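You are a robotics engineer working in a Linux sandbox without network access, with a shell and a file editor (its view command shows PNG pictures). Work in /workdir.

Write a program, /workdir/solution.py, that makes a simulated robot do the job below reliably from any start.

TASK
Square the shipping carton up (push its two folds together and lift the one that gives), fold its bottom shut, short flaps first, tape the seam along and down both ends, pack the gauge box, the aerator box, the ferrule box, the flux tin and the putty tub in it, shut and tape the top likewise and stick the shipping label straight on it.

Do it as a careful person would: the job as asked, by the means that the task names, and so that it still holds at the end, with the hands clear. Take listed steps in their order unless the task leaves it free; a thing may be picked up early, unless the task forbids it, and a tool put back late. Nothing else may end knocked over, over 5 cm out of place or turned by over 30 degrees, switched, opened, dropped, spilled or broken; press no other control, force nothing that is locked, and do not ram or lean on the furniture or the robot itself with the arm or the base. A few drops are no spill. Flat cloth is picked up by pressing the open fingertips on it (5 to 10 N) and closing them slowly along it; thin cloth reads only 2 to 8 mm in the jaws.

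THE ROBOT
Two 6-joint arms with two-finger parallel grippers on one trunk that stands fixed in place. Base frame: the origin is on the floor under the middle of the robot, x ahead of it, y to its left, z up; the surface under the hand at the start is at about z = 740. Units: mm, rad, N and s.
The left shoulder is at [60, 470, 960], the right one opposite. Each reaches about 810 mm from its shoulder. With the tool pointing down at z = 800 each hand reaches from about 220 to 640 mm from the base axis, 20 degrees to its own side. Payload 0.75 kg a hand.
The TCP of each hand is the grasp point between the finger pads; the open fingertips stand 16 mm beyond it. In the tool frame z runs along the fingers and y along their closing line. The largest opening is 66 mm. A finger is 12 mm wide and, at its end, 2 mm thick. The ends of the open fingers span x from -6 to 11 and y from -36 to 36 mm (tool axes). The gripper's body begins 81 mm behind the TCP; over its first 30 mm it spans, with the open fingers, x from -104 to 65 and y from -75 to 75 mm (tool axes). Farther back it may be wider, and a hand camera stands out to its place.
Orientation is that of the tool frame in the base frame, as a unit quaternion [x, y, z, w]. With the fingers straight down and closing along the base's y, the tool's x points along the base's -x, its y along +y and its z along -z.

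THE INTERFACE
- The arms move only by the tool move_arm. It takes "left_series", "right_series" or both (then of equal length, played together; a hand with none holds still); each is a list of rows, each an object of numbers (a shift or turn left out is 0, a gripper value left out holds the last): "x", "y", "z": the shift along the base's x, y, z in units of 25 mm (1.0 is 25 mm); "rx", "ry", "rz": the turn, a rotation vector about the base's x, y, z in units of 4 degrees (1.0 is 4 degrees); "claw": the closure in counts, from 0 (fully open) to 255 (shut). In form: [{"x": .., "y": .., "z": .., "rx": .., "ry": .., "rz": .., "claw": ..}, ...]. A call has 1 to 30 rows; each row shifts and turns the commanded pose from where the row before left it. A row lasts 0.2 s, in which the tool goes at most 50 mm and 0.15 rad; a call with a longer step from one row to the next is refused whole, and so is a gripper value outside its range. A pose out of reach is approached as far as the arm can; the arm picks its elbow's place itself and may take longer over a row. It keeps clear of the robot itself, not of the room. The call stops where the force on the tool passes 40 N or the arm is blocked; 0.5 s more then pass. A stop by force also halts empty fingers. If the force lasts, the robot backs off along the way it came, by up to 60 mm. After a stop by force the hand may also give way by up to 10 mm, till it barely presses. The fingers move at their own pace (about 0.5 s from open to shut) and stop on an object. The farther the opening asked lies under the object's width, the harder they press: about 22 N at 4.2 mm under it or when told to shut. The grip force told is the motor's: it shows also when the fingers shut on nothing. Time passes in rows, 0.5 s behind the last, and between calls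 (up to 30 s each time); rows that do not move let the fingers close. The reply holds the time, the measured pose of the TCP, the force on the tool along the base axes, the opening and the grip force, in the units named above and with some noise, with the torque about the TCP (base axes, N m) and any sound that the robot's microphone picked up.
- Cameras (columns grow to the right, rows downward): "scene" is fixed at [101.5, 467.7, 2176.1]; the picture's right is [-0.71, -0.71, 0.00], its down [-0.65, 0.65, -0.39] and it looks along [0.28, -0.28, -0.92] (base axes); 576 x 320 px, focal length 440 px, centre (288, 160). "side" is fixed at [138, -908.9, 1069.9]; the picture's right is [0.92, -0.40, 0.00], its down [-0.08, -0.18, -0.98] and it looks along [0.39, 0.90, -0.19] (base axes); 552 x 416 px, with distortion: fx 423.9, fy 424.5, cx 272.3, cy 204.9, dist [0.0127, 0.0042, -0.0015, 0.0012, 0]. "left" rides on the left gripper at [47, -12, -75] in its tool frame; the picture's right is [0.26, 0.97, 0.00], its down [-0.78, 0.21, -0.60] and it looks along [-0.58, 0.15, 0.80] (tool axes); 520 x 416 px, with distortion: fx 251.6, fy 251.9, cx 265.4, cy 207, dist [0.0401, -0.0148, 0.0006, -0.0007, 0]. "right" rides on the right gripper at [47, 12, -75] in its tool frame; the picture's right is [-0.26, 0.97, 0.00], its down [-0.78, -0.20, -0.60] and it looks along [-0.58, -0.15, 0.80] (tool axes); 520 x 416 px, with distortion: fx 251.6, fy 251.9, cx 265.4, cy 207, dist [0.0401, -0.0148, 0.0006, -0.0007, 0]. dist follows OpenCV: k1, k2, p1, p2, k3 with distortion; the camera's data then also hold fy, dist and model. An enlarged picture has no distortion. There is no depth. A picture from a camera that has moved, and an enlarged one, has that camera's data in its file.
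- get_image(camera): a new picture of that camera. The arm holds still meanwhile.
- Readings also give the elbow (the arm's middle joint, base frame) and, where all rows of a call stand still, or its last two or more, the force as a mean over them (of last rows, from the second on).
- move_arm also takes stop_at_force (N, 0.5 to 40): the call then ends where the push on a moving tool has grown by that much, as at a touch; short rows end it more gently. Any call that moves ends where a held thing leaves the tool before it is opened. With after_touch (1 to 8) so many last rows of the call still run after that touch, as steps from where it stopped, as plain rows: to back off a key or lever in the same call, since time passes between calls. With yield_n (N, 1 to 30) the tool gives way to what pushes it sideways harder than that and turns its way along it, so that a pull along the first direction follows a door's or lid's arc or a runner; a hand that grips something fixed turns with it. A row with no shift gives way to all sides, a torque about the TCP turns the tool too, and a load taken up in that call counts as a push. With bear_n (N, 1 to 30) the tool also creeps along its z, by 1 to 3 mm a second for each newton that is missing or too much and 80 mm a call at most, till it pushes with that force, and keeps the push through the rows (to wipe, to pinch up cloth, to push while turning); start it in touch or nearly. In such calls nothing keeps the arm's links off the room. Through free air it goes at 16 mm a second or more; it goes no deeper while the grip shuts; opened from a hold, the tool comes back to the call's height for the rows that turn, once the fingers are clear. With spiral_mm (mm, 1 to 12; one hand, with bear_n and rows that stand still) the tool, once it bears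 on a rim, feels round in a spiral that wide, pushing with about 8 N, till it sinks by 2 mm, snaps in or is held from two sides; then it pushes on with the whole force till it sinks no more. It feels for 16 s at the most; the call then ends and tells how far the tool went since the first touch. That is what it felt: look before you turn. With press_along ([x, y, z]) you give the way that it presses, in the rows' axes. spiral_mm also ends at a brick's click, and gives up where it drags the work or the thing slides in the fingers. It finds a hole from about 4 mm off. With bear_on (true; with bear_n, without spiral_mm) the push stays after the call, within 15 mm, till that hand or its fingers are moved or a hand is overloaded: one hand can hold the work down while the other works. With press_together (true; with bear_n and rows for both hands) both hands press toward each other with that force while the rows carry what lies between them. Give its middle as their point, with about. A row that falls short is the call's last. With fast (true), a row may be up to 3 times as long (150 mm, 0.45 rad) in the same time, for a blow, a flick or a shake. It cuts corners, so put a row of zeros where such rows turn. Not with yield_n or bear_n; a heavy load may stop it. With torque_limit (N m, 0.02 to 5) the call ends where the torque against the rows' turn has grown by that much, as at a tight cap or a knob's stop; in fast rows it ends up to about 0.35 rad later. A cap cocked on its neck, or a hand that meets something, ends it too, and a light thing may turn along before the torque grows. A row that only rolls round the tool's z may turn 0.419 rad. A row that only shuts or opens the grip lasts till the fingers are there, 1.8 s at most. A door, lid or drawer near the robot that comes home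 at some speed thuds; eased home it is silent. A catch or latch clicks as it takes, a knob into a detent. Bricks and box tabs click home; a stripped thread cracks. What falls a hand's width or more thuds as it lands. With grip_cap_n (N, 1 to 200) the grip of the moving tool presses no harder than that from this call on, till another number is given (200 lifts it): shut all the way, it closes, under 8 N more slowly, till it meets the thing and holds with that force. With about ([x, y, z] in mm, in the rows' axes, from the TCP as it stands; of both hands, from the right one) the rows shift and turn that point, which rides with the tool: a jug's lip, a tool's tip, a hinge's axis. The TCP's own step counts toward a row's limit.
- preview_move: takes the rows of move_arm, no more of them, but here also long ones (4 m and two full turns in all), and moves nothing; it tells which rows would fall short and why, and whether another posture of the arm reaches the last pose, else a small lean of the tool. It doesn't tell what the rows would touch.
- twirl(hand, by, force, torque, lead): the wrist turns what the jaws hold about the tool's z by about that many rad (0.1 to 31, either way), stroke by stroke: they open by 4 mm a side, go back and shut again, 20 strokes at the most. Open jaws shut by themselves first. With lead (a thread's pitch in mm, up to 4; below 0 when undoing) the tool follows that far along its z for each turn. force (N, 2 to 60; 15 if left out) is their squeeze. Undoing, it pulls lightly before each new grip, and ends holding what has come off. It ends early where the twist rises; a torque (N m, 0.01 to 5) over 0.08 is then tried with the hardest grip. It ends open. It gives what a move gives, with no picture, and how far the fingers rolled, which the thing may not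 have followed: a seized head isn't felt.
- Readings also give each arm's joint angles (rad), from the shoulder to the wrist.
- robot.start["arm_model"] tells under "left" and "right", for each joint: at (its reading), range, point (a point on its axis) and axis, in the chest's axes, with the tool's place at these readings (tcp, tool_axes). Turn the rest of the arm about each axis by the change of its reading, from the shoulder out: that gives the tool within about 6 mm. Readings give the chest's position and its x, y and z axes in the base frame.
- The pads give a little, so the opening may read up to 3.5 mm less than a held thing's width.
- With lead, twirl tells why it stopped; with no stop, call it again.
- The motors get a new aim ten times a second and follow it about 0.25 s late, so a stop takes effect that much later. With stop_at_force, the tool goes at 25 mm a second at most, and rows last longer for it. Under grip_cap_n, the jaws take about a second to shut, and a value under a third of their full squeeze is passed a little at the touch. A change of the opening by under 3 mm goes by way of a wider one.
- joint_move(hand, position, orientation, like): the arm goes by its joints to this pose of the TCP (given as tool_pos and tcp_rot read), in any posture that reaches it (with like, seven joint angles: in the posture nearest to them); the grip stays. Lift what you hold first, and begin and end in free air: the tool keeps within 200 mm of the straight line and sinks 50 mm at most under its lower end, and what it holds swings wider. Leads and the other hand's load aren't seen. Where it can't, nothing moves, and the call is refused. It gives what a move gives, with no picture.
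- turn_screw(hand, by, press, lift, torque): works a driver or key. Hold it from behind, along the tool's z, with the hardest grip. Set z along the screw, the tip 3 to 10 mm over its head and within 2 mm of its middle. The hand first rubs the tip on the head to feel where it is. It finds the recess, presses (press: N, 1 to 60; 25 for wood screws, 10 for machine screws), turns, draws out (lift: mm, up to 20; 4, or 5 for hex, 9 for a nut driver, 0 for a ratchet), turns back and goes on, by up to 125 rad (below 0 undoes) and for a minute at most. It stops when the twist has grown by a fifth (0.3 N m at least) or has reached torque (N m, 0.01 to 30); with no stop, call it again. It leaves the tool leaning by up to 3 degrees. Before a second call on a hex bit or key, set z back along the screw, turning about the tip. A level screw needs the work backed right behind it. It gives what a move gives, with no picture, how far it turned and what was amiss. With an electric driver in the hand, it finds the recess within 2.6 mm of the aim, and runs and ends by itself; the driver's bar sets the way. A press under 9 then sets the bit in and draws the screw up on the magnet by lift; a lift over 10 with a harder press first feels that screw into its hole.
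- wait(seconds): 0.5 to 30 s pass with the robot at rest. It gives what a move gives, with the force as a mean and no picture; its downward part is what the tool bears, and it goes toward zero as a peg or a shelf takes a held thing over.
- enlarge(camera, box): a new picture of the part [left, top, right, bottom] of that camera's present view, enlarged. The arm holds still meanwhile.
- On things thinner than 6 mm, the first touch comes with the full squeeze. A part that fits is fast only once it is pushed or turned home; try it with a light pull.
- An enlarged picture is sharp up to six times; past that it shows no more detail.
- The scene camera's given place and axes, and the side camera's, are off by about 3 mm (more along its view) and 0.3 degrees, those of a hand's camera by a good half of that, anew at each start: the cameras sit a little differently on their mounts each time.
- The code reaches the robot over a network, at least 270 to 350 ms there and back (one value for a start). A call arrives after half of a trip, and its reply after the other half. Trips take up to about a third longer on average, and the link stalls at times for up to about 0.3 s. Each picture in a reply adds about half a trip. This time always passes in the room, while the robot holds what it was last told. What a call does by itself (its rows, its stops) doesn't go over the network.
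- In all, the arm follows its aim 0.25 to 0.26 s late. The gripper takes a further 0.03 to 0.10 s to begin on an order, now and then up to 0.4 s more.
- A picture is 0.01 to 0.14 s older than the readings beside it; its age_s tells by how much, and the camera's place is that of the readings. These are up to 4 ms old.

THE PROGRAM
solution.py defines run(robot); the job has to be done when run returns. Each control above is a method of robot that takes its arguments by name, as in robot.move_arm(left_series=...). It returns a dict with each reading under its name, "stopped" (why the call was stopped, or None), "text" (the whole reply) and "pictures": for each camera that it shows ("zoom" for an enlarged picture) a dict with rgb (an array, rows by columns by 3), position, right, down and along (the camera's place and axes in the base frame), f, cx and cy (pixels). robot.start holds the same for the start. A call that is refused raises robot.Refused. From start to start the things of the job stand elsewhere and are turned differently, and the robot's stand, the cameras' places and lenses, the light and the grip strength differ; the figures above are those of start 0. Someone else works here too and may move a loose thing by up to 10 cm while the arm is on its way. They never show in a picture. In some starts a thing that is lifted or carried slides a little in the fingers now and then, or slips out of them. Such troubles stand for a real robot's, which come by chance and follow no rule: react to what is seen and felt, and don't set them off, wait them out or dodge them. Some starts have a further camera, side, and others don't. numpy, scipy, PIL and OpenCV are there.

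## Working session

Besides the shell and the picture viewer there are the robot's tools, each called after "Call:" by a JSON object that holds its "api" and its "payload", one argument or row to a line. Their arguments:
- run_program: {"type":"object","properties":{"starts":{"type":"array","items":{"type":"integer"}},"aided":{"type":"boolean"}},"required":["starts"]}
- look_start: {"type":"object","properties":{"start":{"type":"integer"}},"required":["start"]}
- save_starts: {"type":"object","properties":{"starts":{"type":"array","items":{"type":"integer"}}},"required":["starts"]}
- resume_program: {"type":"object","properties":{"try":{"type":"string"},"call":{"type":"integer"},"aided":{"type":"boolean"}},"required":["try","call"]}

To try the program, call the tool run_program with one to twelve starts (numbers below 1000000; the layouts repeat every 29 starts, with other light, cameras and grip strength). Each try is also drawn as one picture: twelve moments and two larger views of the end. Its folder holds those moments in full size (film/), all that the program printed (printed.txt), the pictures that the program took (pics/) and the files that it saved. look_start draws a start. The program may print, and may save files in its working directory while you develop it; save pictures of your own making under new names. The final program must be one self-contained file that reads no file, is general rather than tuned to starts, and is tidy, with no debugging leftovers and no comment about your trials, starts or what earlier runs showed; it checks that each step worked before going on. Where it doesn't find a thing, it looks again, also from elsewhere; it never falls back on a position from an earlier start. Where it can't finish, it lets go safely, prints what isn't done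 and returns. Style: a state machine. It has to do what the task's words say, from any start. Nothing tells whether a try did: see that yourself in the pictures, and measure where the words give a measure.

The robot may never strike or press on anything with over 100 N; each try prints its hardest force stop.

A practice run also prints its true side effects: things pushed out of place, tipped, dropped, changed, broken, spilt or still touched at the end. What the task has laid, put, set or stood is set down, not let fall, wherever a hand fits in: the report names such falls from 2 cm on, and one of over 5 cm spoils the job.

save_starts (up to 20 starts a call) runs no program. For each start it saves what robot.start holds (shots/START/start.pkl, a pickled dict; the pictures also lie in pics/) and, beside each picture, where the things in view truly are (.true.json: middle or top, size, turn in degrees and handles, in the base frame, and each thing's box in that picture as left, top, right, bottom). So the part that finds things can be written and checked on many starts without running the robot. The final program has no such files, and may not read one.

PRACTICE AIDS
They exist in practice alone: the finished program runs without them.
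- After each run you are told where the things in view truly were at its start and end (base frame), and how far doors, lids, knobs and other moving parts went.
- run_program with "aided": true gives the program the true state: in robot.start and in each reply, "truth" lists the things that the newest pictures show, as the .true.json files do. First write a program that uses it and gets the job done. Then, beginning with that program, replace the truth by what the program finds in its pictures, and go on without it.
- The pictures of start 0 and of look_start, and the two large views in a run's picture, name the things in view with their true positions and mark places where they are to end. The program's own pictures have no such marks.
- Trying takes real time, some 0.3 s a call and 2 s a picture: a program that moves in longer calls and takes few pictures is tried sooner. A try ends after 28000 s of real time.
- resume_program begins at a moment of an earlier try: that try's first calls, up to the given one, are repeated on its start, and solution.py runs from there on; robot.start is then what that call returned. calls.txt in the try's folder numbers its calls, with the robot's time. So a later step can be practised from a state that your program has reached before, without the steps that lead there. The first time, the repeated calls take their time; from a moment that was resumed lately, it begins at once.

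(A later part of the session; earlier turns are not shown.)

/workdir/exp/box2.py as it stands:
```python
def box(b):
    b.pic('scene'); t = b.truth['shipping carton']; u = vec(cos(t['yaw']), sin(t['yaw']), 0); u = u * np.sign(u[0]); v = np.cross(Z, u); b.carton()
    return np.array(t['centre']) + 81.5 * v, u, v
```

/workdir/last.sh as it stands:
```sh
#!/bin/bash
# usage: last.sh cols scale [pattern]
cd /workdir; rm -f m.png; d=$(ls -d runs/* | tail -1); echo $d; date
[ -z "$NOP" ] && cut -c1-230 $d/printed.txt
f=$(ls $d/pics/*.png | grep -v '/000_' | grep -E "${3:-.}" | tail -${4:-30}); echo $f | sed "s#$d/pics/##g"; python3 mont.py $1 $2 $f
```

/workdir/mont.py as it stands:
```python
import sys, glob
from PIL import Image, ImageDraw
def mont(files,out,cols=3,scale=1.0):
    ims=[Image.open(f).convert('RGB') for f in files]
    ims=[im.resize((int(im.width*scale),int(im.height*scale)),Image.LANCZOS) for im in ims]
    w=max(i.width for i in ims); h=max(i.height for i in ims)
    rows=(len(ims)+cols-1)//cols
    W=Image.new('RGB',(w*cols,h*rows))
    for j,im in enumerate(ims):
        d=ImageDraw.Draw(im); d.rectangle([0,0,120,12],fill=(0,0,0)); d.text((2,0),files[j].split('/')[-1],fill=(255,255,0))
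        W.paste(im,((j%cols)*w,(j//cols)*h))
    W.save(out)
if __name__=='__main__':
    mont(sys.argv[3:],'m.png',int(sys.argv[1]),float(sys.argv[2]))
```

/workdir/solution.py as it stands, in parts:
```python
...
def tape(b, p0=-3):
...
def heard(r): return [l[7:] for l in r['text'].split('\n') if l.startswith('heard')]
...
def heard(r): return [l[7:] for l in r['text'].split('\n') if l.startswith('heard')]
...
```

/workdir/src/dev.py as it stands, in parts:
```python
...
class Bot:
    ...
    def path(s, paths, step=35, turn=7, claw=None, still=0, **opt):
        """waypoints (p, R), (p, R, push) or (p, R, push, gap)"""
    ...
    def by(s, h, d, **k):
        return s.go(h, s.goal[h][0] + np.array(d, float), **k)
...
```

```bash
cd /workdir
mkdir -p fin; cat > fin/a_base.py <<'E'
import copy
import itertools
import math
from collections import namedtuple

import cv2
import numpy as np
from scipy.ndimage import map_coordinates
from scipy.optimize import least_squares
from scipy.spatial.transform import Rotation

# ---------------------------------------------------------------- geometry (mm, degrees, N)

TABLE = 740.0
SIDES = LEFT, RIGHT = 'left', 'right'
SIGN = {LEFT: 1.0, RIGHT: -1.0}
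X, Y, Z = np.eye(3)
ZERO = np.zeros(3)
TIP = 16.0 * Z

# Where a hand is to be, the force it is to push with there, and its opening (None: as it is).
Pose = namedtuple('Pose', 'p R push gap', defaults=(ZERO, None))
Box = namedtuple('Box', 'centre R half')


class Trouble(Exception):
    """A step did not go as planned."""


def vec(*a):
    return np.array(a, float)


def norm(v):
    return float(np.linalg.norm(v))


def unit(v):
    return np.asarray(v, float) / norm(v)


def sin(deg):
    return math.sin(math.radians(deg))


def cos(deg):
    return math.cos(math.radians(deg))


def heading(deg):
    return vec(cos(deg), sin(deg), 0)


def bearing(v):
    return math.degrees(math.atan2(v[1], v[0]))


def wrap(deg, period=360):
    return (deg + period / 2) % period - period / 2


def level(p, z):
    return vec(p[0], p[1], z)


def spin(w):
    """The rotation by the vector w (rad)."""
    return cv2.Rodrigues(np.asarray(w, float))[0]


def rot(axis, deg):
    return spin(unit(axis) * math.radians(deg))


def turn_between(A, B):
    """The rotation vector (rad) that takes A to B."""
    return Rotation.from_matrix(B @ A.T).as_rotvec()


def angle(A, B):
    return math.degrees(math.acos(np.clip((np.trace(B @ A.T) - 1) / 2, -1, 1)))


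def aim(z, y=None, x=None):
    """The tool's orientation with the fingers along z and the closing line near y, or its x near x."""
    z = unit(z)
    x = unit(np.cross(np.cross(z, x) if y is None else y, z))
    return np.column_stack([x, np.cross(z, x), z])


def lean(way, dip):
    """Fingers pointing along a level direction and down by dip, closing level, the camera below."""
    return aim(way * cos(dip) - Z * sin(dip), x=-way * sin(dip) - Z * cos(dip))


def touch(point, R, tip=TIP, push=ZERO, gap=None):
    """The pose that brings a point of the tool to a point of the room."""
    return Pose(point - R @ np.asarray(tip, float), R, push, gap)


def shifted(pose, by):
    return Pose(pose.p + by, pose.R, ZERO, pose.gap)


def blend(a, b, t, point=ZERO):
    """The pose at t on the way from a to b, on which the given point of the tool goes straight."""
    R = spin(turn_between(a.R, b.R) * t) @ a.R
    p = (a.p + a.R @ point) * (1 - t) + (b.p + b.R @ point) * t - R @ point
    return Pose(p, R, a.push * (1 - t) + b.push * t, b.gap)


def upright(centre, yaw, size):
    return Box(np.asarray(centre, float), rot(Z, yaw), np.asarray(size, float) / 2)


def corners(box):
    return box.centre + (np.array(list(itertools.product((-1, 1), repeat=3))) * box.half) @ box.R.T


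def distance(points, box):
    """Signed distance of points from a box."""
    q = np.abs((points - box.centre) @ box.R) - box.half
    return np.linalg.norm(np.maximum(q, 0), axis=-1) + np.minimum(q.max(-1), 0)

E
cat > fin/b_kin.py <<'E'

# ---------------------------------------------------------------- the arm's shape and joints (rad)

UPPER, UPPER_BEND, FORE, HAND = 305.9, 0.1974, 300.0, 199.7
Q_MIN = vec(-3.054, -1.815, 0.035, -3.054, -1.833, -3.054)
Q_MAX = vec(3.054, 1.222, 3.107, 3.054, 2.199, 3.054)
TRUNK = upright((0, 0, 410), 0, (310, 1200, 820))
# Balls (x, y, z, radius) that fill a finger, from its pad outward, and the rest of the hand.
FINGER_BALLS = np.array([[2.5, 1, 10, 6], [1, 2, -12, 13], [0, 4, -46, 25]], float)
HAND_BALLS = np.array([[x, y, -85, 17] for x in (-14, 14) for y in (-58, -29, 0, 29, 58)]
                      + [[0, 0, -125, 35], [0, 0, -165, 35], [0, 0, -200, 42],
                         [-55, 0, -107, 27], [-86, 0, -107, 27], [47, 0, -78, 22]], float)


def shoulder(h):
    return vec(60, 470 * SIGN[h], 960)


def about_y(a):
    c, s = math.cos(a), math.sin(a)
    return np.array([[c, 0, s], [0, 1, 0], [-s, 0, c]])


def about_z(a):
    c, s = math.cos(a), math.sin(a)
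    return np.array([[c, -s, 0], [s, c, 0], [0, 0, 1]])


def forward(h, q):
    """The TCP, the tool's orientation, the joints' axes and a point on each of them."""
    m, s = -SIGN[h], shoulder(h)
    A = about_z(m * q[0])
    elbow = s + A @ about_y(q[1] + UPPER_BEND)[:, 2] * UPPER
    B = A @ about_y(q[1] + q[2])
    wrist = elbow + B[:, 2] * FORE
    C = B @ about_z(m * q[3])
    R = C @ about_y(q[4]) @ about_z(m * q[5])
    axes = np.array([m * Z, A[:, 1], A[:, 1], m * B[:, 2], C[:, 1], m * R[:, 2]])
    return wrist + R[:, 2] * HAND, R, axes, np.array([s, s, elbow, wrist, wrist, wrist])


def postures(h, pose):
    """The two sets of joint angles for a pose; the arm is stretched where the pose is too far."""
    m = -SIGN[h]
    w = pose.p - pose.R[:, 2] * HAND - shoulder(h)
    d = min(max(norm(w), 60), UPPER + FORE - 0.5)
    yaw, slope = math.atan2(w[1], w[0]), math.atan2(math.hypot(w[0], w[1]), w[2])
    upper = slope - math.acos((d * d + UPPER ** 2 - FORE ** 2) / (2 * d * UPPER))
    fore = slope + math.acos((d * d + FORE ** 2 - UPPER ** 2) / (2 * d * FORE))
    W = (about_z(yaw) @ about_y(fore)).T @ pose.R
    return [vec(m * yaw, upper - UPPER_BEND, fore - upper + UPPER_BEND, m * math.atan2(k * W[1, 2], k * W[0, 2]),
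                k * math.acos(min(max(W[2, 2], -1), 1)), m * math.atan2(k * W[2, 1], -k * W[2, 0])) for k in (1, -1)]


def posture_near(h, pose, q):
    return min((q + wrap(k - q, 2 * math.pi) for k in postures(h, pose)), key=lambda k: np.abs(k - q).sum())


def slack(q):
    """How far a posture is from the joints' ends, a stretched elbow and a straight wrist."""
    return min((q - Q_MIN).min(), (Q_MAX - q).min(), abs(q[4]) - 0.1, q[2] - 0.45)


def trace(h, poses, q):
    """The postures, from one near q on, that lead the hand through the poses."""
    found = [posture_near(h, poses[0], q)]
    for a, b in zip(poses, poses[1:]):
        n = 1 + int(max(norm(b.p - a.p) / 40, angle(a.R, b.R) / 10))
        for i in range(1, n + 1):
            found.append(posture_near(h, b if i == n else blend(a, b, i / n), found[-1]))
    return found


def ease(way):
    """The least slack along a list of postures; below zero where the arm cannot follow it."""
    swing = np.abs(np.diff(way, axis=0)).max(initial=0)
    return min(min(map(slack, way)), 0.9 - swing)


def hand_balls(pose, gap, held=()):
    fingers = [(FINGER_BALLS + vec(0, gap / 2, 0, 0)) * vec(1, side, 1, 1) for side in (1, -1)]
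    balls = np.vstack([*fingers, HAND_BALLS, *held])
    return np.column_stack([pose.p + balls[:, :3] @ pose.R.T, balls[:, 3]])


def arm_balls(h, q, gap, held=()):
    p, R, _, joints = forward(h, q)
    forearm = [[*(joints[2] * t + joints[3] * (1 - t)), 38] for t in (0.2, 0.4, 0.6, 0.8, 1.0)]
    return np.vstack([hand_balls(Pose(p, R), gap, held), forearm])


def clearance(balls, boxes, others=None):
    """The least distance of balls from boxes and from other balls."""
    least = min([(distance(balls[:, :3], box) - balls[:, 3]).min() for box in boxes], default=1000.0)
    if others is not None:
        apart = np.linalg.norm(balls[:, None, :3] - others[:, :3], axis=2) - balls[:, 3:] - others[:, 3]
        least = min(least, apart.min())
    return least

E
cat > fin/c_rig.py <<'E'

# ---------------------------------------------------------------- moving the arms

LAG = np.radians([0.3, 0.6, 0.5, 0.22, 0.18, 0.28])   # by which friction keeps each joint behind its aim
STIFFNESS = vec(70, 220, 220, 35, 65, 12) * 1000      # N mm / rad
SAG = (3.6, 4.0, 5.0)                                 # weight of upper arm, forearm and hand that the motors leave
OPEN = 66.0


class Arm:
    """One arm: what it reads, how far that is off, and what it was last told."""

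    def __init__(self, side, reply):
        self.side = side
        self.error = np.zeros(12)   # of the joints' readings (degrees), the tool's place and the shoulder's place
        self.let_go()
        self.read(reply)
        self.gap = self.width
        self.restart()

    def let_go(self):
        self.point, self.weight, self.held = TIP, 0.0, ()

    def read(self, reply):
        h = self.side
        self.joints = np.array(reply[h + '_joint angles'], float)[[0, 1, 3, 4, 5, 6]]
        self.reading = Pose(np.array(reply[h + '_tool_pos'], float),
                            Rotation.from_quat(reply[h + '_tcp_rot']).as_matrix())
        self.width = reply[h + '_gripper_width']

    def correct(self, pose, joints, error=None):
        """The true pose of something that rides on the hand, from the pose read for it."""
        error = self.error if error is None else error
        p0, R0 = forward(self.side, joints)[:2]
        p1, R1 = forward(self.side, joints + np.radians(error[:6]))[:2]
        D = R1 @ R0.T
        return Pose(p1 + R1 @ error[6:9] + error[9:] + D @ (pose.p - p0), D @ pose.R)

    def pose(self):
        return self.correct(self.reading, self.joints)

    def miss(self):
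        """From where the tool's working point is to where it should be."""
        now = self.pose()
        return self.goal.p - now.p + (self.goal.R - now.R) @ self.point

    def restart(self):
        """The robot has made the measured pose the commanded one."""
        self.told, self.goal = self.reading, self.pose()
        self.q = self.joints + np.radians(self.error[:6])
        self.trim, self.play = np.zeros(3), np.zeros(6)

    def balls(self, q=None):
        return arm_balls(self.side, self.q if q is None else q, self.gap, self.held)

    def command(self, pose):
        """The pose to ask for so that the soft arm gets to this one and pushes as wanted."""
        aimed = pose.p + self.trim - pose.R @ self.error[6:9] - self.error[9:]
        q = posture_near(self.side, Pose(aimed, pose.R), self.q)
        self.play = np.clip(self.play + (q - self.q) / math.radians(0.4), -1, 1)
        self.q = q
        p, R, axes, joints = forward(self.side, q)
        torque = np.cross(axes, p + R @ self.point - joints) @ pose.push
        loads = [((joints[1] + joints[2]) / 2, SAG[0], 2), ((joints[2] + joints[3]) / 2, SAG[1], 3),
                 (joints[3] + 90 * R[:, 2], SAG[2], 6), (p + R @ self.point / 2, self.weight, 6)]
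        for centre, weight, n in loads:
            torque[:n] += np.cross(axes[:n], centre - joints[:n])[:, 2] * weight
        return Pose(*forward(self.side, q - np.radians(self.error[:6]) + LAG * self.play + torque / STIFFNESS)[:2])

    def row(self, pose):
        """The next row of move_arm on the way to a pose."""
        want = self.command(pose)
        shift, turn = want.p - self.told.p, turn_between(self.told.R, want.R)
        shift *= min(1, 49 / (norm(shift) + 1e-9))
        turn *= min(1, 0.148 / (norm(turn) + 1e-9))
        self.told, self.goal = Pose(self.told.p + shift, spin(turn) @ self.told.R), pose
        row = dict(zip(('x', 'y', 'z', 'rx', 'ry', 'rz'), map(float, [*shift / 25, *np.degrees(turn) / 4])))
        if pose.gap is not None and abs(pose.gap - self.gap) > 3:
            row['claw'], self.gap = claw(pose.gap), pose.gap
        return row


def claw(gap):
    return round(255 * (1 - min(max(gap, 0), OPEN) / OPEN))


class Rig:
    """Both arms and the cameras; `room` holds the boxes that free moves keep away from."""

    def __init__(self, robot):
        self.robot = robot
        self.arm = {h: Arm(h, robot.start) for h in SIDES}
        self.room = {'trunk': TRUNK, 'table': upright((600, 0, TABLE - 200), 0, (800, 1500, 400))}
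        self.heard = []

    def call(self, name, **arguments):
        reply = getattr(self.robot, name)(**arguments)
        for arm in self.arm.values():
            if arm.side + '_tool_pos' in reply:
                arm.read(reply)
        self.heard += [line[7:] for line in reply['text'].split('\n') if line.startswith('heard')]
        return reply

    def send(self, series):
        """Plays rows; says why they were cut short, if they were."""
        for i in range(0, len(next(iter(series.values()))), 30):
            reply = self.call('move_arm', **{h + '_series': rows[i:i + 30] for h, rows in series.items()})
            why = reply['stopped'] or ('out of reach' if 'out of reach' in reply['text'] else None)
            if why:
                idle = {h: arm.goal for h, arm in self.arm.items() if h not in series and norm(arm.goal.push) > 0}
                for h, arm in self.arm.items():
                    if reply['stopped'] or h in series:
                        arm.restart()
                if idle and reply['stopped']:
                    self.move(idle)
                return why
        return None

    def move(self, paths, step=35, turn=7, still=0, must=True):
        """Leads each hand through its poses, the two in step, by at most step mm and turn degrees a row."""
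        paths = {h: [path] if isinstance(path, Pose) else path for h, path in paths.items()}
        series = {h: [] for h in paths}
        for i in range(max(map(len, paths.values()))):
            legs = {h: (self.arm[h].goal, path[min(i, len(path) - 1)], self.arm[h].gap) for h, path in paths.items()}
            n = max(1, *(math.ceil(max((norm(b.p - a.p) + 1.5 * norm(b.push - a.push)) / step, angle(a.R, b.R) / turn))
                         for a, b, _ in legs.values()))
            for h, (a, b, gap) in legs.items():
                stages = 0 if b.gap is None else max(1, int(abs(b.gap - gap) / 5))
                for k in range(1, n + 1):
                    opening = gap + (b.gap - gap) * (k * stages // n) / stages if stages else None
                    series[h].append(self.arm[h].row(blend(a, b, k / n, self.arm[h].point)._replace(gap=opening)))
        why = self.send({h: rows + [{}] * still for h, rows in series.items()})
        if why and must:
            raise Trouble('a move was cut short: ' + why[:90])
        return not why

    def go(self, h, *poses, **pace):
        return self.move({h: list(poses)}, **pace)

    def shift(self, h, by, **pace):
        return self.go(h, shifted(self.arm[h].goal, by), **pace)

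    def settle(self, *hands, rounds=2, within=1.5):
        """Takes out what the free hands are still off their aim."""
        for _ in range(rounds):
            off = [h for h in hands if norm(self.arm[h].miss()) > within]
            if not off:
                return
            for h in off:
                self.nudge(h, self.arm[h].miss())
            self.move({h: self.arm[h].goal for h in off}, still=1)

    def nudge(self, h, by):
        trim = self.arm[h].trim + by
        self.arm[h].trim = trim * min(1, 30 / (norm(trim) + 1e-9))

    def follow(self, paths, **pace):
        """Like move, but makes up after each pose for what the work has held the hands back by."""
        before = {h: self.arm[h].trim for h in paths}
        for i in range(max(map(len, paths.values()))):
            poses = {h: path[min(i, len(path) - 1)] for h, path in paths.items()}
            if not self.move(poses, must=False, **pace):
                self.move(poses, **pace)
            for h in paths:
                self.nudge(h, 0.6 * self.arm[h].miss())
        for h in paths:
            self.arm[h].trim = before[h]

    def grip(self, gaps):
        """Opens or shuts resting hands; a gap of zero grips hard."""
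        for h, gap in gaps.items():
            self.arm[h].gap = gap
        self.send({h: [{'claw': claw(gap)}, {}, {}] for h, gap in gaps.items()})

    def wait(self, seconds):
        self.call('wait', seconds=seconds)

    def obstacles(self, but=()):
        return [box for name, box in self.room.items() if name not in but]

    def rate(self, h, poses, but=None):
        """The best posture to begin the poses in, and a mark for them that is above zero if they can be done."""
        best = None
        for q in postures(h, poses[0]):
            way = trace(h, poses, q)
            mark = min(ease(way), 0.3)
            if but is not None and mark > 0:
                gap = OPEN if poses[0].gap is None else poses[0].gap
                balls = np.vstack([arm_balls(h, k, gap, self.arm[h].held) for k in way])
                mark = min(mark, clearance(balls, self.obstacles(but)) / 60)
            mark *= 1 - 0.03 * np.abs(q - self.arm[h].q).sum() * np.sign(mark)
            if best is None or mark > best[0]:
                best = mark, q
        return best

    def enter(self, h, *plans, but=None):
        """Goes through free air to the first pose of the best plan, and tells which that is."""
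        marks = [self.rate(h, plan, but) for plan in plans]
        i = max(range(len(plans)), key=lambda k: marks[k][0])
        if marks[i][0] < -0.08:
            raise Trouble(f'the {h} arm has no good way to do the next move')
        self.travel(h, marks[i][1], plans[i][0].gap)
        return i

    def routes(self, h, q):
        """Lists of postures from the present one to q, the shorter ones first."""
        def raised(k, by):
            p, R = forward(h, k)[:2]
            inward = unit(level(shoulder(h) - p, 0))
            for back in (0, 40, 80, 120):
                high = posture_near(h, Pose(p + by * Z + back * inward, R), k)
                if high[2] > 0.5 and np.abs(high - k).max() < 1.2 and (np.clip(high, Q_MIN, Q_MAX) == high).all():
                    return high
            return k - vec(0, by / 450, 0, 0, 0, 0)

        now = self.arm[h].q
        yield [now, q]
        for a, b in sorted(itertools.product((0, 70, 150, 250), repeat=2), key=sum)[1:]:
            yield [now, raised(now, a), raised(q, b), q]
        for a, yaw in itertools.product((70, 150), ((now[0] + q[0]) / 2, 0.2)):
            start, end = raised(now, a), raised(q, a)
            yield [now, start, vec(yaw, -0.6, 1.9, *start[3:]), vec(yaw, -0.6, 1.9, *end[3:]), end, q]

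    def travel(self, h, q, gap=None):
        """Takes the arm to a posture by a way that keeps clear of the room and of the other arm."""
        arm, other, boxes = self.arm[h], self.arm[LEFT if h == RIGHT else RIGHT].balls(), self.obstacles()
        ends = [clearance(arm.balls(k), boxes, other) for k in (arm.q, q)]
        best = None
        for route in self.routes(h, q):
            way = [a + (b - a) * t for a, b in zip(route, route[1:])
                   for t in np.linspace(0, 1, 1 + math.ceil(max(np.abs(b - a)[:3].max() / 0.07, np.abs(b - a).max() / 0.1)))[1:]]
            room = [clearance(arm.balls(k), boxes, other) - min(25, ends[0] + 4 * i, ends[1] + 4 * (len(way) - 1 - i))
                    for i, k in enumerate(way)]
            if best is None or min(room, default=0) > best[0]:
                best = min(room, default=0), way
            if best[0] > -3:
                break
        if best[0] < -20:
            raise Trouble(f'no free way for the {h} arm')
        arm.trim = np.zeros(3)
        poses = [Pose(p + R @ arm.error[6:9] + arm.error[9:], R) for p, R, _, _ in (forward(h, k) for k in best[1] or [q])]
        poses[-1] = poses[-1]._replace(gap=gap)
        arrived = self.go(h, *poses, step=48, turn=8.4, must=False)
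        if not arrived or np.abs(arm.joints - q).max() > 0.5:
            self.jump(h, poses[-1], q)

    def jump(self, h, pose, q):
        """Lets the robot itself find the way to a posture."""
        arm = self.arm[h]
        arm.q = q
        want = arm.command(pose)
        try:
            reply = self.call('joint_move', hand=h, position=want.p.tolist(), like=np.insert(q, 2, 0).tolist(),
                              orientation=Rotation.from_matrix(want.R).as_quat().tolist())
        except self.robot.Refused as refusal:
            arm.q = arm.joints + np.radians(arm.error[:6])
            raise Trouble(f'the {h} arm cannot get there: {refusal}')
        arm.told, arm.goal = want, pose
        if reply['stopped']:
            for each in self.arm.values():
                each.restart()
            raise Trouble('a move was cut short: ' + reply['stopped'][:90])
        self.go(h, pose)

E
cat > t18.py <<'E'
import numpy as np
for f in 'a_base b_kin c_rig'.split(): exec(open(f'/workdir/fin/{f}.py').read())
np.set_printoptions(suppress=True, linewidth=200, precision=2)
# gun balls in gun frame relative to roller centre
GUN = np.array([[0,0,w,13] for w in (-16,0,16)]+[[-105+28*cos(a),59.5+28*sin(a),0,28] for a in range(0,360,45)]+[[u,33.5,0,16] for u in (-170,-200,-230,-260,-290)]+[[-30,15,w,18] for w in (-12,12)],float)
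point=vec(121.5,34.8,155.8); g=heading(10); gam=48; R=aim(-Z*sin(gam)+g*cos(gam),x=g); Gt=R.T@rot(Z,11)@rot(Y,13)
def gunpose(c,t,phi):
    w=np.cross(Z,t); gu=rot(w,-phi)@-Z; G=np.column_stack([gu,np.cross(w,gu),w]); R=G@Gt.T
    return Pose(c-R@point,R), np.column_stack([c+GUN[:,:3]@G.T,GUN[:,3]])
S=[(-165,20,-25),(-148,-52,-3),(-130,-10,-12),(-116,12,-17),(-70,12,-18),(-25,12,-22),(20,12,-28),(65,12,-34),(105,12,-40),(146,10,-50),(146,-10,-56),(132,-10,-58),(132,-42,-58),(175,-45,-50),(190,0,-45),(150,70,-30)]
def best(h,poses): return max(((ease(trace(h,poses,q)),i) for i,q in enumerate(postures(h,poses[0]))))
for C,yaw in (((410,-105),-28),((410,-90),-28),((400,-105),-20),((420,-120),-35),((400,-70),-30)):
  u=heading(yaw); v=np.cross(Z,u); res={}
  for top in (847,930):
    O=vec(*C,top); G=[gunpose(O-s*u+z*Z,-u,phi) for s,z,phi in S]; e,i=best(RIGHT,[p for p,_ in G]); q=postures(RIGHT,G[0][0])[i]; B=[]
    for p,gb in G: q=posture_near(RIGHT,p,q); B.append(np.vstack([arm_balls(RIGHT,q,22),gb]))
    print(C,yaw,top,'right',round(e,2),'trunk',round(clearance(np.vstack(B),[TRUNK])),'xmax',(B[0][:,0]+B[0][:,3]).max().round(),(B[1][:,0]+B[1][:,3]).max().round())
    for a1,e1,a2,e2,roll,ui in itertools.product((0,-15,-30),(45,55,65),(-20,-35,-50,-70),(38,50,60,68),(0,45,-45),(-15,-45)):
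        H=lambda z: touch(O-85*u+z*Z,lean(heading(yaw+a1),e1),(9,0,16)); L=lambda z: touch(O+ui*u+66*v+z*Z,lean(heading(yaw+a2),e2)@rot(Z,roll),(5,0,16))
        W=[H(100),H(0),H(30),L(35),L(0)]; ee,i=best(LEFT,W)
        if ee<.1: continue
        way=trace(LEFT,W[:2],postures(LEFT,W[0])[i]); c1=clearance(arm_balls(LEFT,way[-1],66),[],np.vstack(B[:6])); way=trace(LEFT,W,postures(LEFT,W[0])[i]); c2=clearance(arm_balls(LEFT,way[-1],0),[],np.vstack(B[5:]))
        res.setdefault((a1,e1,a2,e2,roll,ui),[]).append((round(ee,2),round(c1),round(c2)))
  for k,r in sorted(((k,r) for k,r in res.items() if len(r)==2),key=lambda kr:-min(min(e*100,c1,c2) for e,c1,c2 in kr[1]))[:4]: print('   ',k,np.array(r).ravel())
E
OMP_NUM_THREADS=1 python3 t18.py
```

```text
(410, -105) -28 847 right 0.65 trunk 60 xmax 615.0 641.0
(410, -105) -28 930 right 0.49 trunk 100 xmax 615.0 641.0
    (0, 45, -70, 50, -45, -15) [ 0.36 55.   34.    0.46 55.   34.  ]
    (0, 45, -70, 50, -45, -45) [ 0.34 55.   34.    0.52 55.   34.  ]
    (-30, 55, -70, 38, 0, -15) [ 0.36 33.   34.    0.53 33.   34.  ]
    (-30, 55, -70, 38, 0, -45) [ 0.34 33.   37.    0.52 33.   37.  ]
(410, -90) -28 847 right 0.61 trunk 60 xmax 615.0 641.0
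(410, -90) -28 930 right 0.44 trunk 100 xmax 615.0 641.0
    (0, 45, -70, 50, -45, -15) [ 0.33 55.   34.    0.49 55.   34.  ]
    (-30, 55, -70, 38, 0, -15) [ 0.34 33.   34.    0.51 33.   34.  ]
    (-30, 55, -70, 38, -45, -15) [ 0.34 33.   35.    0.56 33.   35.  ]
    (-30, 55, -70, 38, -45, -45) [ 0.34 33.   38.    0.56 33.   38.  ]
(400, -105) -20 847 right 0.6 trunk 47 xmax 617.0 644.0
(400, -105) -20 930 right 0.33 trunk 86 xmax 617.0 644.0
    (0, 45, -70, 50, -45, -15) [ 0.37 55.   34.    0.52 55.   34.  ]
    (0, 45, -70, 50, -45, -45) [ 0.35 55.   34.    0.52 55.   34.  ]
    (-30, 55, -70, 38, -45, -15) [ 0.36 33.   35.    0.57 33.   35.  ]
    (-30, 55, -70, 38, -45, -45) [ 0.33 33.   38.    0.54 33.   38.  ]
(420, -120) -35 847 right 0.55 trunk 75 xmax 613.0 636.0
(420, -120) -35 930 right 0.39 trunk 117 xmax 613.0 636.0
    (0, 45, -70, 50, -45, -45) [ 0.33 55.   34.    0.36 55.   34.  ]
    (-30, 55, -50, 38, 0, -15) [ 0.4  33.   33.    0.52 33.   33.  ]
    (-30, 55, -50, 38, 0, -45) [ 0.36 33.   36.    0.49 33.   36.  ]
    (-30, 55, -50, 38, -45, -15) [ 0.4  33.   35.    0.55 33.   35.  ]
(400, -70) -30 847 right 0.49 trunk 56 xmax 602.0 627.0
(400, -70) -30 930 right 0.2 trunk 94 xmax 602.0 627.0
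    (0, 55, -70, 38, -45, -15) [ 0.32 32.   35.    0.48 32.   35.  ]
    (0, 55, -70, 50, -45, -15) [ 0.44 32.   34.    0.57 32.   34.  ]
    (0, 55, -70, 50, -45, -45) [ 0.42 32.   34.    0.57 32.   34.  ]
    (-15, 55, -70, 38, -45, -15) [ 0.34 32.   35.    0.57 32.   35.  ]
```

```bash
cd /workdir; cat > fin/d_things.py <<'E'

# ---------------------------------------------------------------- the things of the job

LONG, SHORT, WALL, FLAP, BOARD = 240.0, 170.0, 101.0, 85.0, 3.5
END_HINGE, SIDE_HINGE = 116.5, 83.0      # of the short and the long flaps, from the carton's middle
RIM_ON_FLAPS, RIM_ON_BOTTOM = TABLE + 186.5, TABLE + 103.3
LABEL = vec(114, 76, 0.4)
ROLLER = vec(235, -33.5, 0)              # from the middle of the gun's handle, which points along x
# Balls that fill the gun, from its roller.
GUN_BALLS = np.array([[0, 0, w, 13] for w in (-16, 0, 16)] + [[-30, 15, w, 18] for w in (-12, 12)]
                     + [[-105 + 28 * cos(a), 59.5 + 28 * sin(a), 0, 28] for a in range(0, 360, 45)]
                     + [[s, 33.5, 0, 16] for s in range(-290, -160, 30)], float)


class Frame:
    """A place with a heading: u runs along it, v to the left of it."""

    def __init__(self, origin, yaw):
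        self.origin, self.yaw = np.asarray(origin, float), float(yaw)
        self.u, self.v = heading(yaw), heading(yaw + 90)

    def at(self, i, j, z=0.0):
        return self.origin + i * self.u + j * self.v + z * Z

    def of(self, p):
        return rot(Z, -self.yaw) @ (p - self.origin)

    def toward(self, other, t):
        return Frame(self.origin + t * (other.origin - self.origin), self.yaw + t * wrap(other.yaw - self.yaw))

    def apart(self, other, lever=120):
        """By how much a point at the lever's end differs between two frames."""
        return norm(self.origin - other.origin) + lever * abs(math.radians(wrap(self.yaw - other.yaw)))

E
cat > fin/k_tape.py <<'E'

# ---------------------------------------------------------------- taping

class Taping:
    """The right hand runs the gun up one end, along the seam and down the other; the left holds the carton."""

    DIP, GRIP = 48, 40   # the fingers' slant to the handle, and their place on it

    def __init__(self, rig, eye):
        self.rig, self.eye, self.arm = rig, eye, rig.arm[RIGHT]
        self.home = None      # where the gun lay
        self.in_hand = None   # its axes in the tool's

    def grasps(self, gun, along):
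        """Ways down to the handle and up again."""
        grasp = Pose(gun.at(along, 0, -2), aim(gun.u * cos(self.DIP) - Z * sin(self.DIP), x=gun.u), ZERO, OPEN)
        return [[shifted(grasp, 180 * Z + aside * gun.v), shifted(grasp, 75 * Z + 0.4 * aside * gun.v),
                 shifted(grasp, 45 * Z), grasp] for aside in (0, -40, 40, -80, 80)]

    def take(self):
        rig = self.rig
        for _ in range(4):
            gun = self.eye.gun()
            plans = self.grasps(gun, self.GRIP)
            i = rig.enter(RIGHT, *plans)
            rig.go(RIGHT, plans[i][1], step=20)
            seen = self.eye.gun(close=True)
            if seen.apart(gun) < 30:
                break
        else:
            raise Trouble('the tape gun does not keep its place')
        self.home = self.home or seen
        high, low, over, grasp = self.grasps(seen, self.GRIP)[i]
        rig.go(RIGHT, over, step=15)
        rig.settle(RIGHT)
        rig.go(RIGHT, grasp, step=10)
        rig.settle(RIGHT)
        rig.grip({RIGHT: 0})
        if not 17 < self.arm.width < 28:
            rig.grip({RIGHT: OPEN})
            rig.go(RIGHT, over, high)
            raise Trouble('the fingers missed the handle of the tape gun')
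        rig.room.pop('gun', None)
        self.arm.weight = 2.5
        rig.go(RIGHT, *[pose._replace(gap=None) for pose in (over, low, high)], step=15, still=3)
        self.measure()

    def measure(self):
        """Finds how the gun sits in the fingers."""
        if self.arm.width < 15:
            raise Trouble('the tape gun has left the fingers')
        self.arm.point, self.in_hand = self.eye.held_gun()
        self.arm.held = (np.column_stack([self.arm.point + GUN_BALLS[:, :3] @ self.in_hand.T, GUN_BALLS[:, 3]]),)

    def put_back(self):
        rig = self.rig
        self.measure()
        along = float((-self.arm.point @ self.in_hand + ROLLER)[0])
        plans = [[pose._replace(gap=None) for pose in plan] for plan in self.grasps(self.home, along)]
        self.arm.point = TIP
        high, low, over, grasp = plans[rig.enter(RIGHT, *plans)]
        rig.go(RIGHT, low, over, step=15)
        rig.settle(RIGHT)
        self.arm.weight = 0.0
        rig.go(RIGHT, shifted(grasp, 1 * Z), step=6, still=1)
        rig.grip({RIGHT: OPEN})
        self.arm.let_go()
        rig.go(RIGHT, over, low, high, step=20)
        self.eye.gun()

    def roller(self, top, s, z, slant, along=0.0, down=0.0):
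        """The pose with the roller s along the stroke and z over the carton's top, pushing as given."""
        nose = rot(top.v, slant) @ -Z
        R = np.column_stack([nose, np.cross(-top.v, nose), -top.v]) @ self.in_hand.T
        return touch(top.at(-s, 0, z), R, self.arm.point, -along * top.u - down * Z)

    def roll(self, top, steps):
        """Goes through the steps and makes up after each for what the roller is off along the free axes."""
        for free, *step in steps:
            self.rig.go(RIGHT, self.roller(top, *step), step=5, turn=3)
            miss = rot(Z, -top.yaw) @ self.arm.miss()
            self.rig.nudge(RIGHT, 0.7 * rot(Z, top.yaw) @ (miss * [axis in free for axis in 'uvz']))

    def stroke(self, carton):
        rig, top = self.rig, Frame(carton.at(0, 0, BOARD), carton.yaw)
        start = [self.roller(top, *k) for k in ((-165, 50, -25), (-165, -30, -15), (-148, -52, -3))]
        rig.enter(RIGHT, start + [self.roller(top, *k) for k in ((-116, 12, -17), (146, 10, -50), (132, -42, -58))])
        rig.go(RIGHT, *start[1:], step=15)
        rig.settle(RIGHT, rounds=3)
        rig.heard.clear()
        self.roll(top, [('vz', -130, -52, -3, 4), ('vz', -130, -51, -3, 4), ('vz', -130, -30, -7, 4),
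                        ('vz', -130, -10, -12, 4), ('v', -127, 6, -15, 3, 2), ('v', -116, 12, -17, 2, 6),
                        ('uv', -80, 12, -18, 2, 7), ('uv', -50, 12, -20, 2, 7), ('uv', -25, 12, -22, 2, 7)])
        held = rig.arm[LEFT].goal
        aside = touch(top.at(-15, 66), lean(heading(top.yaw - 70), 50) @ rot(Z, -45), (5, 0, 16), -16 * Z, 0)
        rig.go(LEFT, shifted(held, 30 * Z), shifted(aside, 45 * Z - 30 * top.u), shifted(aside, 20 * Z), step=15)
        rig.settle(LEFT)
        rig.go(LEFT, aside, step=8, still=1)
        self.roll(top, [('uv', 20, 12, -28, 2, 7), ('uv', 65, 12, -34, 2, 7), ('uv', 105, 12, -40, 2, 7),
                        ('uv', 122, 12, -45, 2, 5), ('uv', 146, 10, -50, 3), ('v', 146, -10, -56, 1, 3),
                        ('v', 132, -10, -58, -3, 3), ('v', 132, -27, -58, -4, 3), ('v', 132, -42, -58, -4, 3)])
        whole = 'rip' in rig.heard and 'snap' not in rig.heard
        self.roll(top, [('uvz', 175, -45, -50), ('uvz', 190, 0, -45)])
        rig.go(RIGHT, self.roller(top, 150, 70, -30), step=15)
        rig.go(RIGHT, shifted(self.roller(top, 60, 90, -30), -120 * top.v))
        rig.go(LEFT, shifted(aside, 40 * Z), shifted(aside, 120 * Z + 80 * top.v), step=20)
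        return whole

E
cat > fin/dev.py <<'E'

# ---------------------------------------------------------------- DEV
import pickle, traceback
np.set_printoptions(suppress=True, linewidth=200, precision=2)
CAL15 = {'left': [-.2, -.4, .4, 1.4, -.2, 4.4, 0, -1.3, -.7, 3.8, 2, .8], 'right': [1.3, -.2, -.6, -2.2, -1.4, 2.9, 1.3, -.6, -.1, -4.1, -.1, -4.2]}
TRUTH = {}; COUNT = [0]; MARKS = {}; CAMS = {}
_call = Rig.call
def call(self, name, **k):
    COUNT[0] += 1; r = _call(self, name, **k)
    for t in r.get('truth') or []: TRUTH[t['name']] = t
    if name == 'get_image': CAMS[k['camera']] = r['pictures'][k['camera']]
    s = f"== {COUNT[0]} {name} " + (str(len(next(iter(k.values())))) + ' ' + ''.join(h[0] for h in k) if name == 'move_arm' else k.get('camera', ''))
    if 'left_tool_pos' in r:
        s += f" t{r['t']}"
        for h, a in self.arm.items():
            if h + '_series' in k or k.get('hand') == h: s += f"\n   {h[0]} p{(a.pose().p + a.pose().R @ a.point).round()} miss{a.miss().round()} r{angle(a.pose().R, a.goal.R):.0f} trim{a.trim.round()} F{np.round(r[h + '_contact_force'])} push{a.goal.push.round()} w{a.width} q{a.joints}"
        s += ''.join('\n   !! ' + l[:200] for l in r['text'].split('\n') if l.startswith(('heard', 'stopped')) or 'reach' in l or 'body' in l)
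    open('log.txt', 'a').write(s + '\n'); return r
Rig.call = call
def flaps():
    ab = lambda k: ''.join(w[0] for w in k.split()[2:4])
    return ' '.join(f"{ab(k)}={t['now']:.0f}" for k, t in sorted(TRUTH.items()) if 'now' in t and abs(t['now']) > .9 and ab(k) not in ('bw', 'rw')) + ' ' + str([TRUTH.get('shipping carton', {}).get(k) for k in ('centre', 'yaw', 'tilt')])
def note(*a): s = ' '.join(map(str, a)); print(f'[{COUNT[0]}]', s); open('log.txt', 'a').write('## ' + s + '\n')
def peek(rig, P, w=200, cam='side'):
    if cam not in rig.robot.start.get('pictures', {cam: 0}) and cam not in CAMS and not RESUMED: cam = 'scene'; w = w * .6
    if cam not in CAMS: rig.call('get_image', camera=cam)
    c = CAMS[cam]; H, W = c['rgb'].shape[:2]; d = P - np.array(c['position']); x = c['cx'] + c['f'] * (d @ c['right']) / (d @ c['along']); y = c['cy'] + c['f'] * (d @ c['down']) / (d @ c['along']); hh = w * H / W
    x = min(max(x - w / 2, 0), W - w); y = min(max(y - hh / 2, 0), H - hh); rig.call('enlarge', camera=cam, box=[float(x), float(y), float(x + w), float(y + hh)]); note('peek', flaps())
RESUMED = False
class TrueEye:
    def __init__(self, rig): self.rig = rig
    def look(self, cam='scene'): self.rig.call('get_image', camera=cam)
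    def gun(self, close=False):
        self.look(RIGHT if close else 'scene'); t = TRUTH['red tape gun']; f = Frame(t['handles'][0], t['yaw']); self.rig.room['gun'] = upright(t['centre'], t['yaw'], t['size']); note('gun', t['centre'], t['yaw']); return f
    def held_gun(self):
        self.look(RIGHT); t = TRUTH['red tape gun']; now = self.rig.arm[RIGHT].pose()
        if t['tilt'] > 40: return self.last
        G = rot(Z, t['yaw']) @ rot(Y, t['tilt']); self.last = now.R.T @ (np.array(t['centre']) + G @ vec(141.5, -50.5, 0) - now.p), now.R.T @ G; return self.last
    def carton(self):
        self.look(); t = TRUTH['shipping carton']; f = Frame(t['centre'], wrap(t['yaw'], 180)); note('carton', flaps()); return Frame(f.at(0, 81.5, 50.5), f.yaw)
    def label(self, close=False):
        self.look(RIGHT if close else 'scene'); t = TRUTH['shipping label']; return Frame(t['centre'], wrap(t['yaw'] + 90, 180))
def mark(name, **state):
    MARKS[name] = pickle.dumps({k: ({h: a.__dict__ for h, a in v.arm.items()}, v.room) if isinstance(v, Rig) else v for k, v in state.items()} | {'count': COUNT[0]}); pickle.dump(MARKS, open('marks.pkl', 'wb')); note('MARK', name)
E
cat > exp/e23.py <<'E'
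_roll = Taping.roll
def roll(self, top, steps):
    for s in steps:
        _roll(self, top, [s]); p = self.arm.pose(); note(s[1:], top.of(p.p + p.R @ self.arm.point).round() * vec(-1, 1, 1), self.arm.trim.round(), self.rig.heard[-2:], self.arm.width)
    peek(self.rig, p.p + p.R @ self.arm.point, 150)
Taping.roll = roll
def run(robot):
    global RESUMED
    RESUMED = True; COUNT[0] = 462; robot.start = robot.wait(seconds=.5); COUNT[0] += 1; rig = Rig(robot); eye = TrueEye(rig)
    for h, a in rig.arm.items(): a.error = np.array(CAL15[h]); a.restart()
    rig.move({h: shifted(rig.arm[h].goal, 90 * Z) for h in SIDES})
    for h, a in rig.arm.items(): rig.jump(h, a.goal, a.q)
    c = eye.carton(); rig.room['carton'] = upright(c.at(0, 0, -22), c.yaw, (240, 170, 162)); tape = Taping(rig, eye); tape.take()
    H = lambda z, F=0: touch(c.at(-85, 0, z), lean(c.u, 45), (9, 0, 16), -F * Z, OPEN)
    rig.enter(LEFT, [H(100), H(0)]); rig.go(LEFT, H(70)); rig.settle(LEFT); rig.go(LEFT, H(30, 4), H(3.5, 14), step=8, still=1); c = eye.carton()
    note('whole', tape.stroke(c)); rig.go(LEFT, shifted(rig.arm[LEFT].goal, 150 * Y + 50 * Z)); tape.put_back(); peek(rig, c.origin, 150, 'scene'); peek(rig, c.origin, 220); mark('taped', rig=rig)
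E
cat > mk2.sh <<'E'
#!/bin/bash
cd /workdir; cat fin/[a-y]_*.py fin/dev.py "$@" > solution.py; python3 -m py_compile solution.py
E
chmod +x mk2.sh; ./mk2.sh exp/e23.py
```

```text
(no output)
```

Call:
{"api": "resume_program", "payload": {
  "try": "035_start15",
  "call": 462,
  "aided": true
}}

```text
start 15: the program crashed; ended at 978 s after 8 calls; force stops 0; side effects: sold putty on the floor; sold putty was dropped, not set down; picture: runs/037_start15/film.png
truly, at the start (base frame, mm): shipping carton middle [488.0, -7.0, 742.0], turned -87.0 degrees; gauge box middle [335.0, 358.0, 758.0], turned 168.0 degrees; shipping carton inside top [443.0, -10.0, 828.0], turned -87.0 degrees; aerator box middle [601.0, 275.0, 755.0], turned -17.0 degrees; ferrule box middle [498.0, 234.0, 754.0], turned 122.0 degrees; flux tin middle [503.0, 367.0, 752.0], turned -37.0 degrees; putty tub middle [379.0, 246.0, 759.0], turned 8.0 degrees; shipping label middle [698.0, -391.0, 815.0], turned -83.0 degrees; shipping carton front bottom flap middle [394.0, -12.0, 742.0], turned to 0.0 degrees (shut 90.0, open 0.0); shipping carton left bottom flap middle [396.0, 23.0, 749.0], turned to 0.0 degrees (shut 90.0, open 0.0); shipping carton back bottom flap middle [402.0, -182.0, 752.0], turned to 0.0 degrees (shut 90.0, open 0.0); shipping carton left wall middle [486.0, 28.0, 749.0], turned to 2.0 degrees (shut 90.0, open 0.0); shipping carton right bottom flap middle [408.0, -217.0, 745.0], turned to -0.0 degrees (shut 90.0, open 0.0); shipping carton back wall middle [496.0, -177.0, 752.0], turned to 178.0 degrees (shut 90.0, open 0.0); shipping carton right wall middle [498.0, -212.0, 745.0], turned to 2.0 degrees (shut 90.0, open 0.0); shipping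 carton left top flap middle [576.0, 32.0, 749.0], turned to 0.0 degrees (shut 90.0, open 0.0)
truly, at the end (base frame, mm): shipping carton middle [357.0, -171.0, 792.0], turned 151.0 degrees; aerator box middle [601.0, 275.0, 755.0], turned -17.0 degrees; ferrule box middle [400.0, -141.0, 760.0], turned -119.0 degrees; flux tin middle [386.0, -67.0, 794.0], turned -155.0 degrees; shipping label middle [698.0, -391.0, 815.0], turned -83.0 degrees; shipping carton right top flap middle [331.0, -56.0, 841.0], turned to 87.3 degrees (shut 90.0, open 0.0); shipping carton back top flap middle [426.0, -47.0, 872.0], turned to 47.9 degrees (shut 90.0, open 0.0); shipping carton front top flap middle [374.0, -142.0, 870.0], turned to 50.9 degrees (shut 90.0, open 0.0); shipping carton right wall middle [293.0, -35.0, 792.0], turned to 89.8 degrees (shut 90.0, open 0.0); shipping carton back wall middle [442.0, -19.0, 792.0], turned to 90.2 degrees (shut 90.0, open 0.0); shipping carton left top flap middle [468.0, -134.0, 838.0], turned to 91.0 degrees (shut 90.0, open 0.0); shipping carton back bottom flap middle [421.0, -57.0, 742.0], turned to 90.0 degrees (shut 90.0, open 0.0); shipping carton front bottom flap middle [378.0, -133.0, 742.0], turned to 90.0 degrees (shut 90.0, open 0.0); shipping carton left wall middle [506.0, -155.0, 792.0], turned to 89.8 degrees (shut 90.0, open 0.0); shipping carton left bottom flap middle [468.0, -134.0, 745.0], turned to 89.7 degrees (shut 90.0, open 0.0)
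truly, parts that move: shipping carton front bottom flap turns from 90 (shut) to 0 (open) degrees: 0 at the start, 0 to 90 on the way, 90 at the end; shipping carton left bottom flap turns from 90 (shut) to 0 (open) degrees: 0 at the start, 0 to 89.7 on the way, 89.7 at the end; shipping carton back bottom flap turns from 90 (shut) to 0 (open) degrees: 0 at the start, 0 to 90 on the way, 90 at the end; shipping carton left wall turns from 90 (shut) to 0 (open) degrees: 2 at the start, 2 to 89.8 on the way, 89.8 at the end; shipping carton right bottom flap turns from 90 (shut) to 0 (open) degrees: -0 at the start, -0 to -0 on the way, -0 at the end; shipping carton back wall turns from 90 (shut) to 0 (open) degrees: 178 at the start, 90.2 to 178 on the way, 90.2 at the end; shipping carton right wall turns from 90 (shut) to 0 (open) degrees: 2 at the start, 2 to 89.8 on the way, 89.8 at the end; shipping carton left top flap turns from 90 (shut) to 0 (open) degrees: 0 at the start, 0 to 91 on the way, 91 at the end
[469] carton bb=90 bt=48 fb=90 ft=51 lb=90 lt=91 lw=90 rt=87 [[357.0, -171.0, 792.0], 151.0, 90]
Traceback (most recent call last):
  File "solution.py", line 686, in run
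    c = eye.carton(); rig.room['carton'] = upright(c.at(0, 0, -22), c.yaw, (240, 170, 162)); tape = Taping(rig, eye); tape.take()
                                                                                                                      ~~~~~~~~~^^
  File "solution.py", line 544, in take
    gun = self.eye.gun()
  File "solution.py", line 663, in gun
    self.look(RIGHT if close else 'scene'); t = TRUTH['red tape gun']; f = Frame(t['handles'][0], t['yaw']); self.rig.room['gun'] = upright(t['centre'], t['yaw'], t['size']); note('gun', t['centre'], t['yaw']); return f
                                                ~~~~~^^^^^^^^^^^^^^^^
KeyError: 'red tape gun'
```

```bash
cd /workdir; NOP=1 ./last.sh 3 0.9 'zoom' 5 ; head -12 $(ls -d runs/* | tail -1)/printed.txt | cut -c1-220
```

```text
runs/037_start15
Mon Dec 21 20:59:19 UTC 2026
529_zoom.png
[469] carton bb=90 bt=48 fb=90 ft=51 lb=90 lt=91 lw=90 rt=87 [[357.0, -171.0, 792.0], 151.0, 90]
Traceback (most recent call last):
  File "solution.py", line 686, in run
    c = eye.carton(); rig.room['carton'] = upright(c.at(0, 0, -22), c.yaw, (240, 170, 162)); tape = Taping(rig, eye); tape.take()
                                                                                                                      ~~~~~~~~~^^
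  File "solution.py", line 544, in take
    gun = self.eye.gun()
  File "solution.py", line 663, in gun
```

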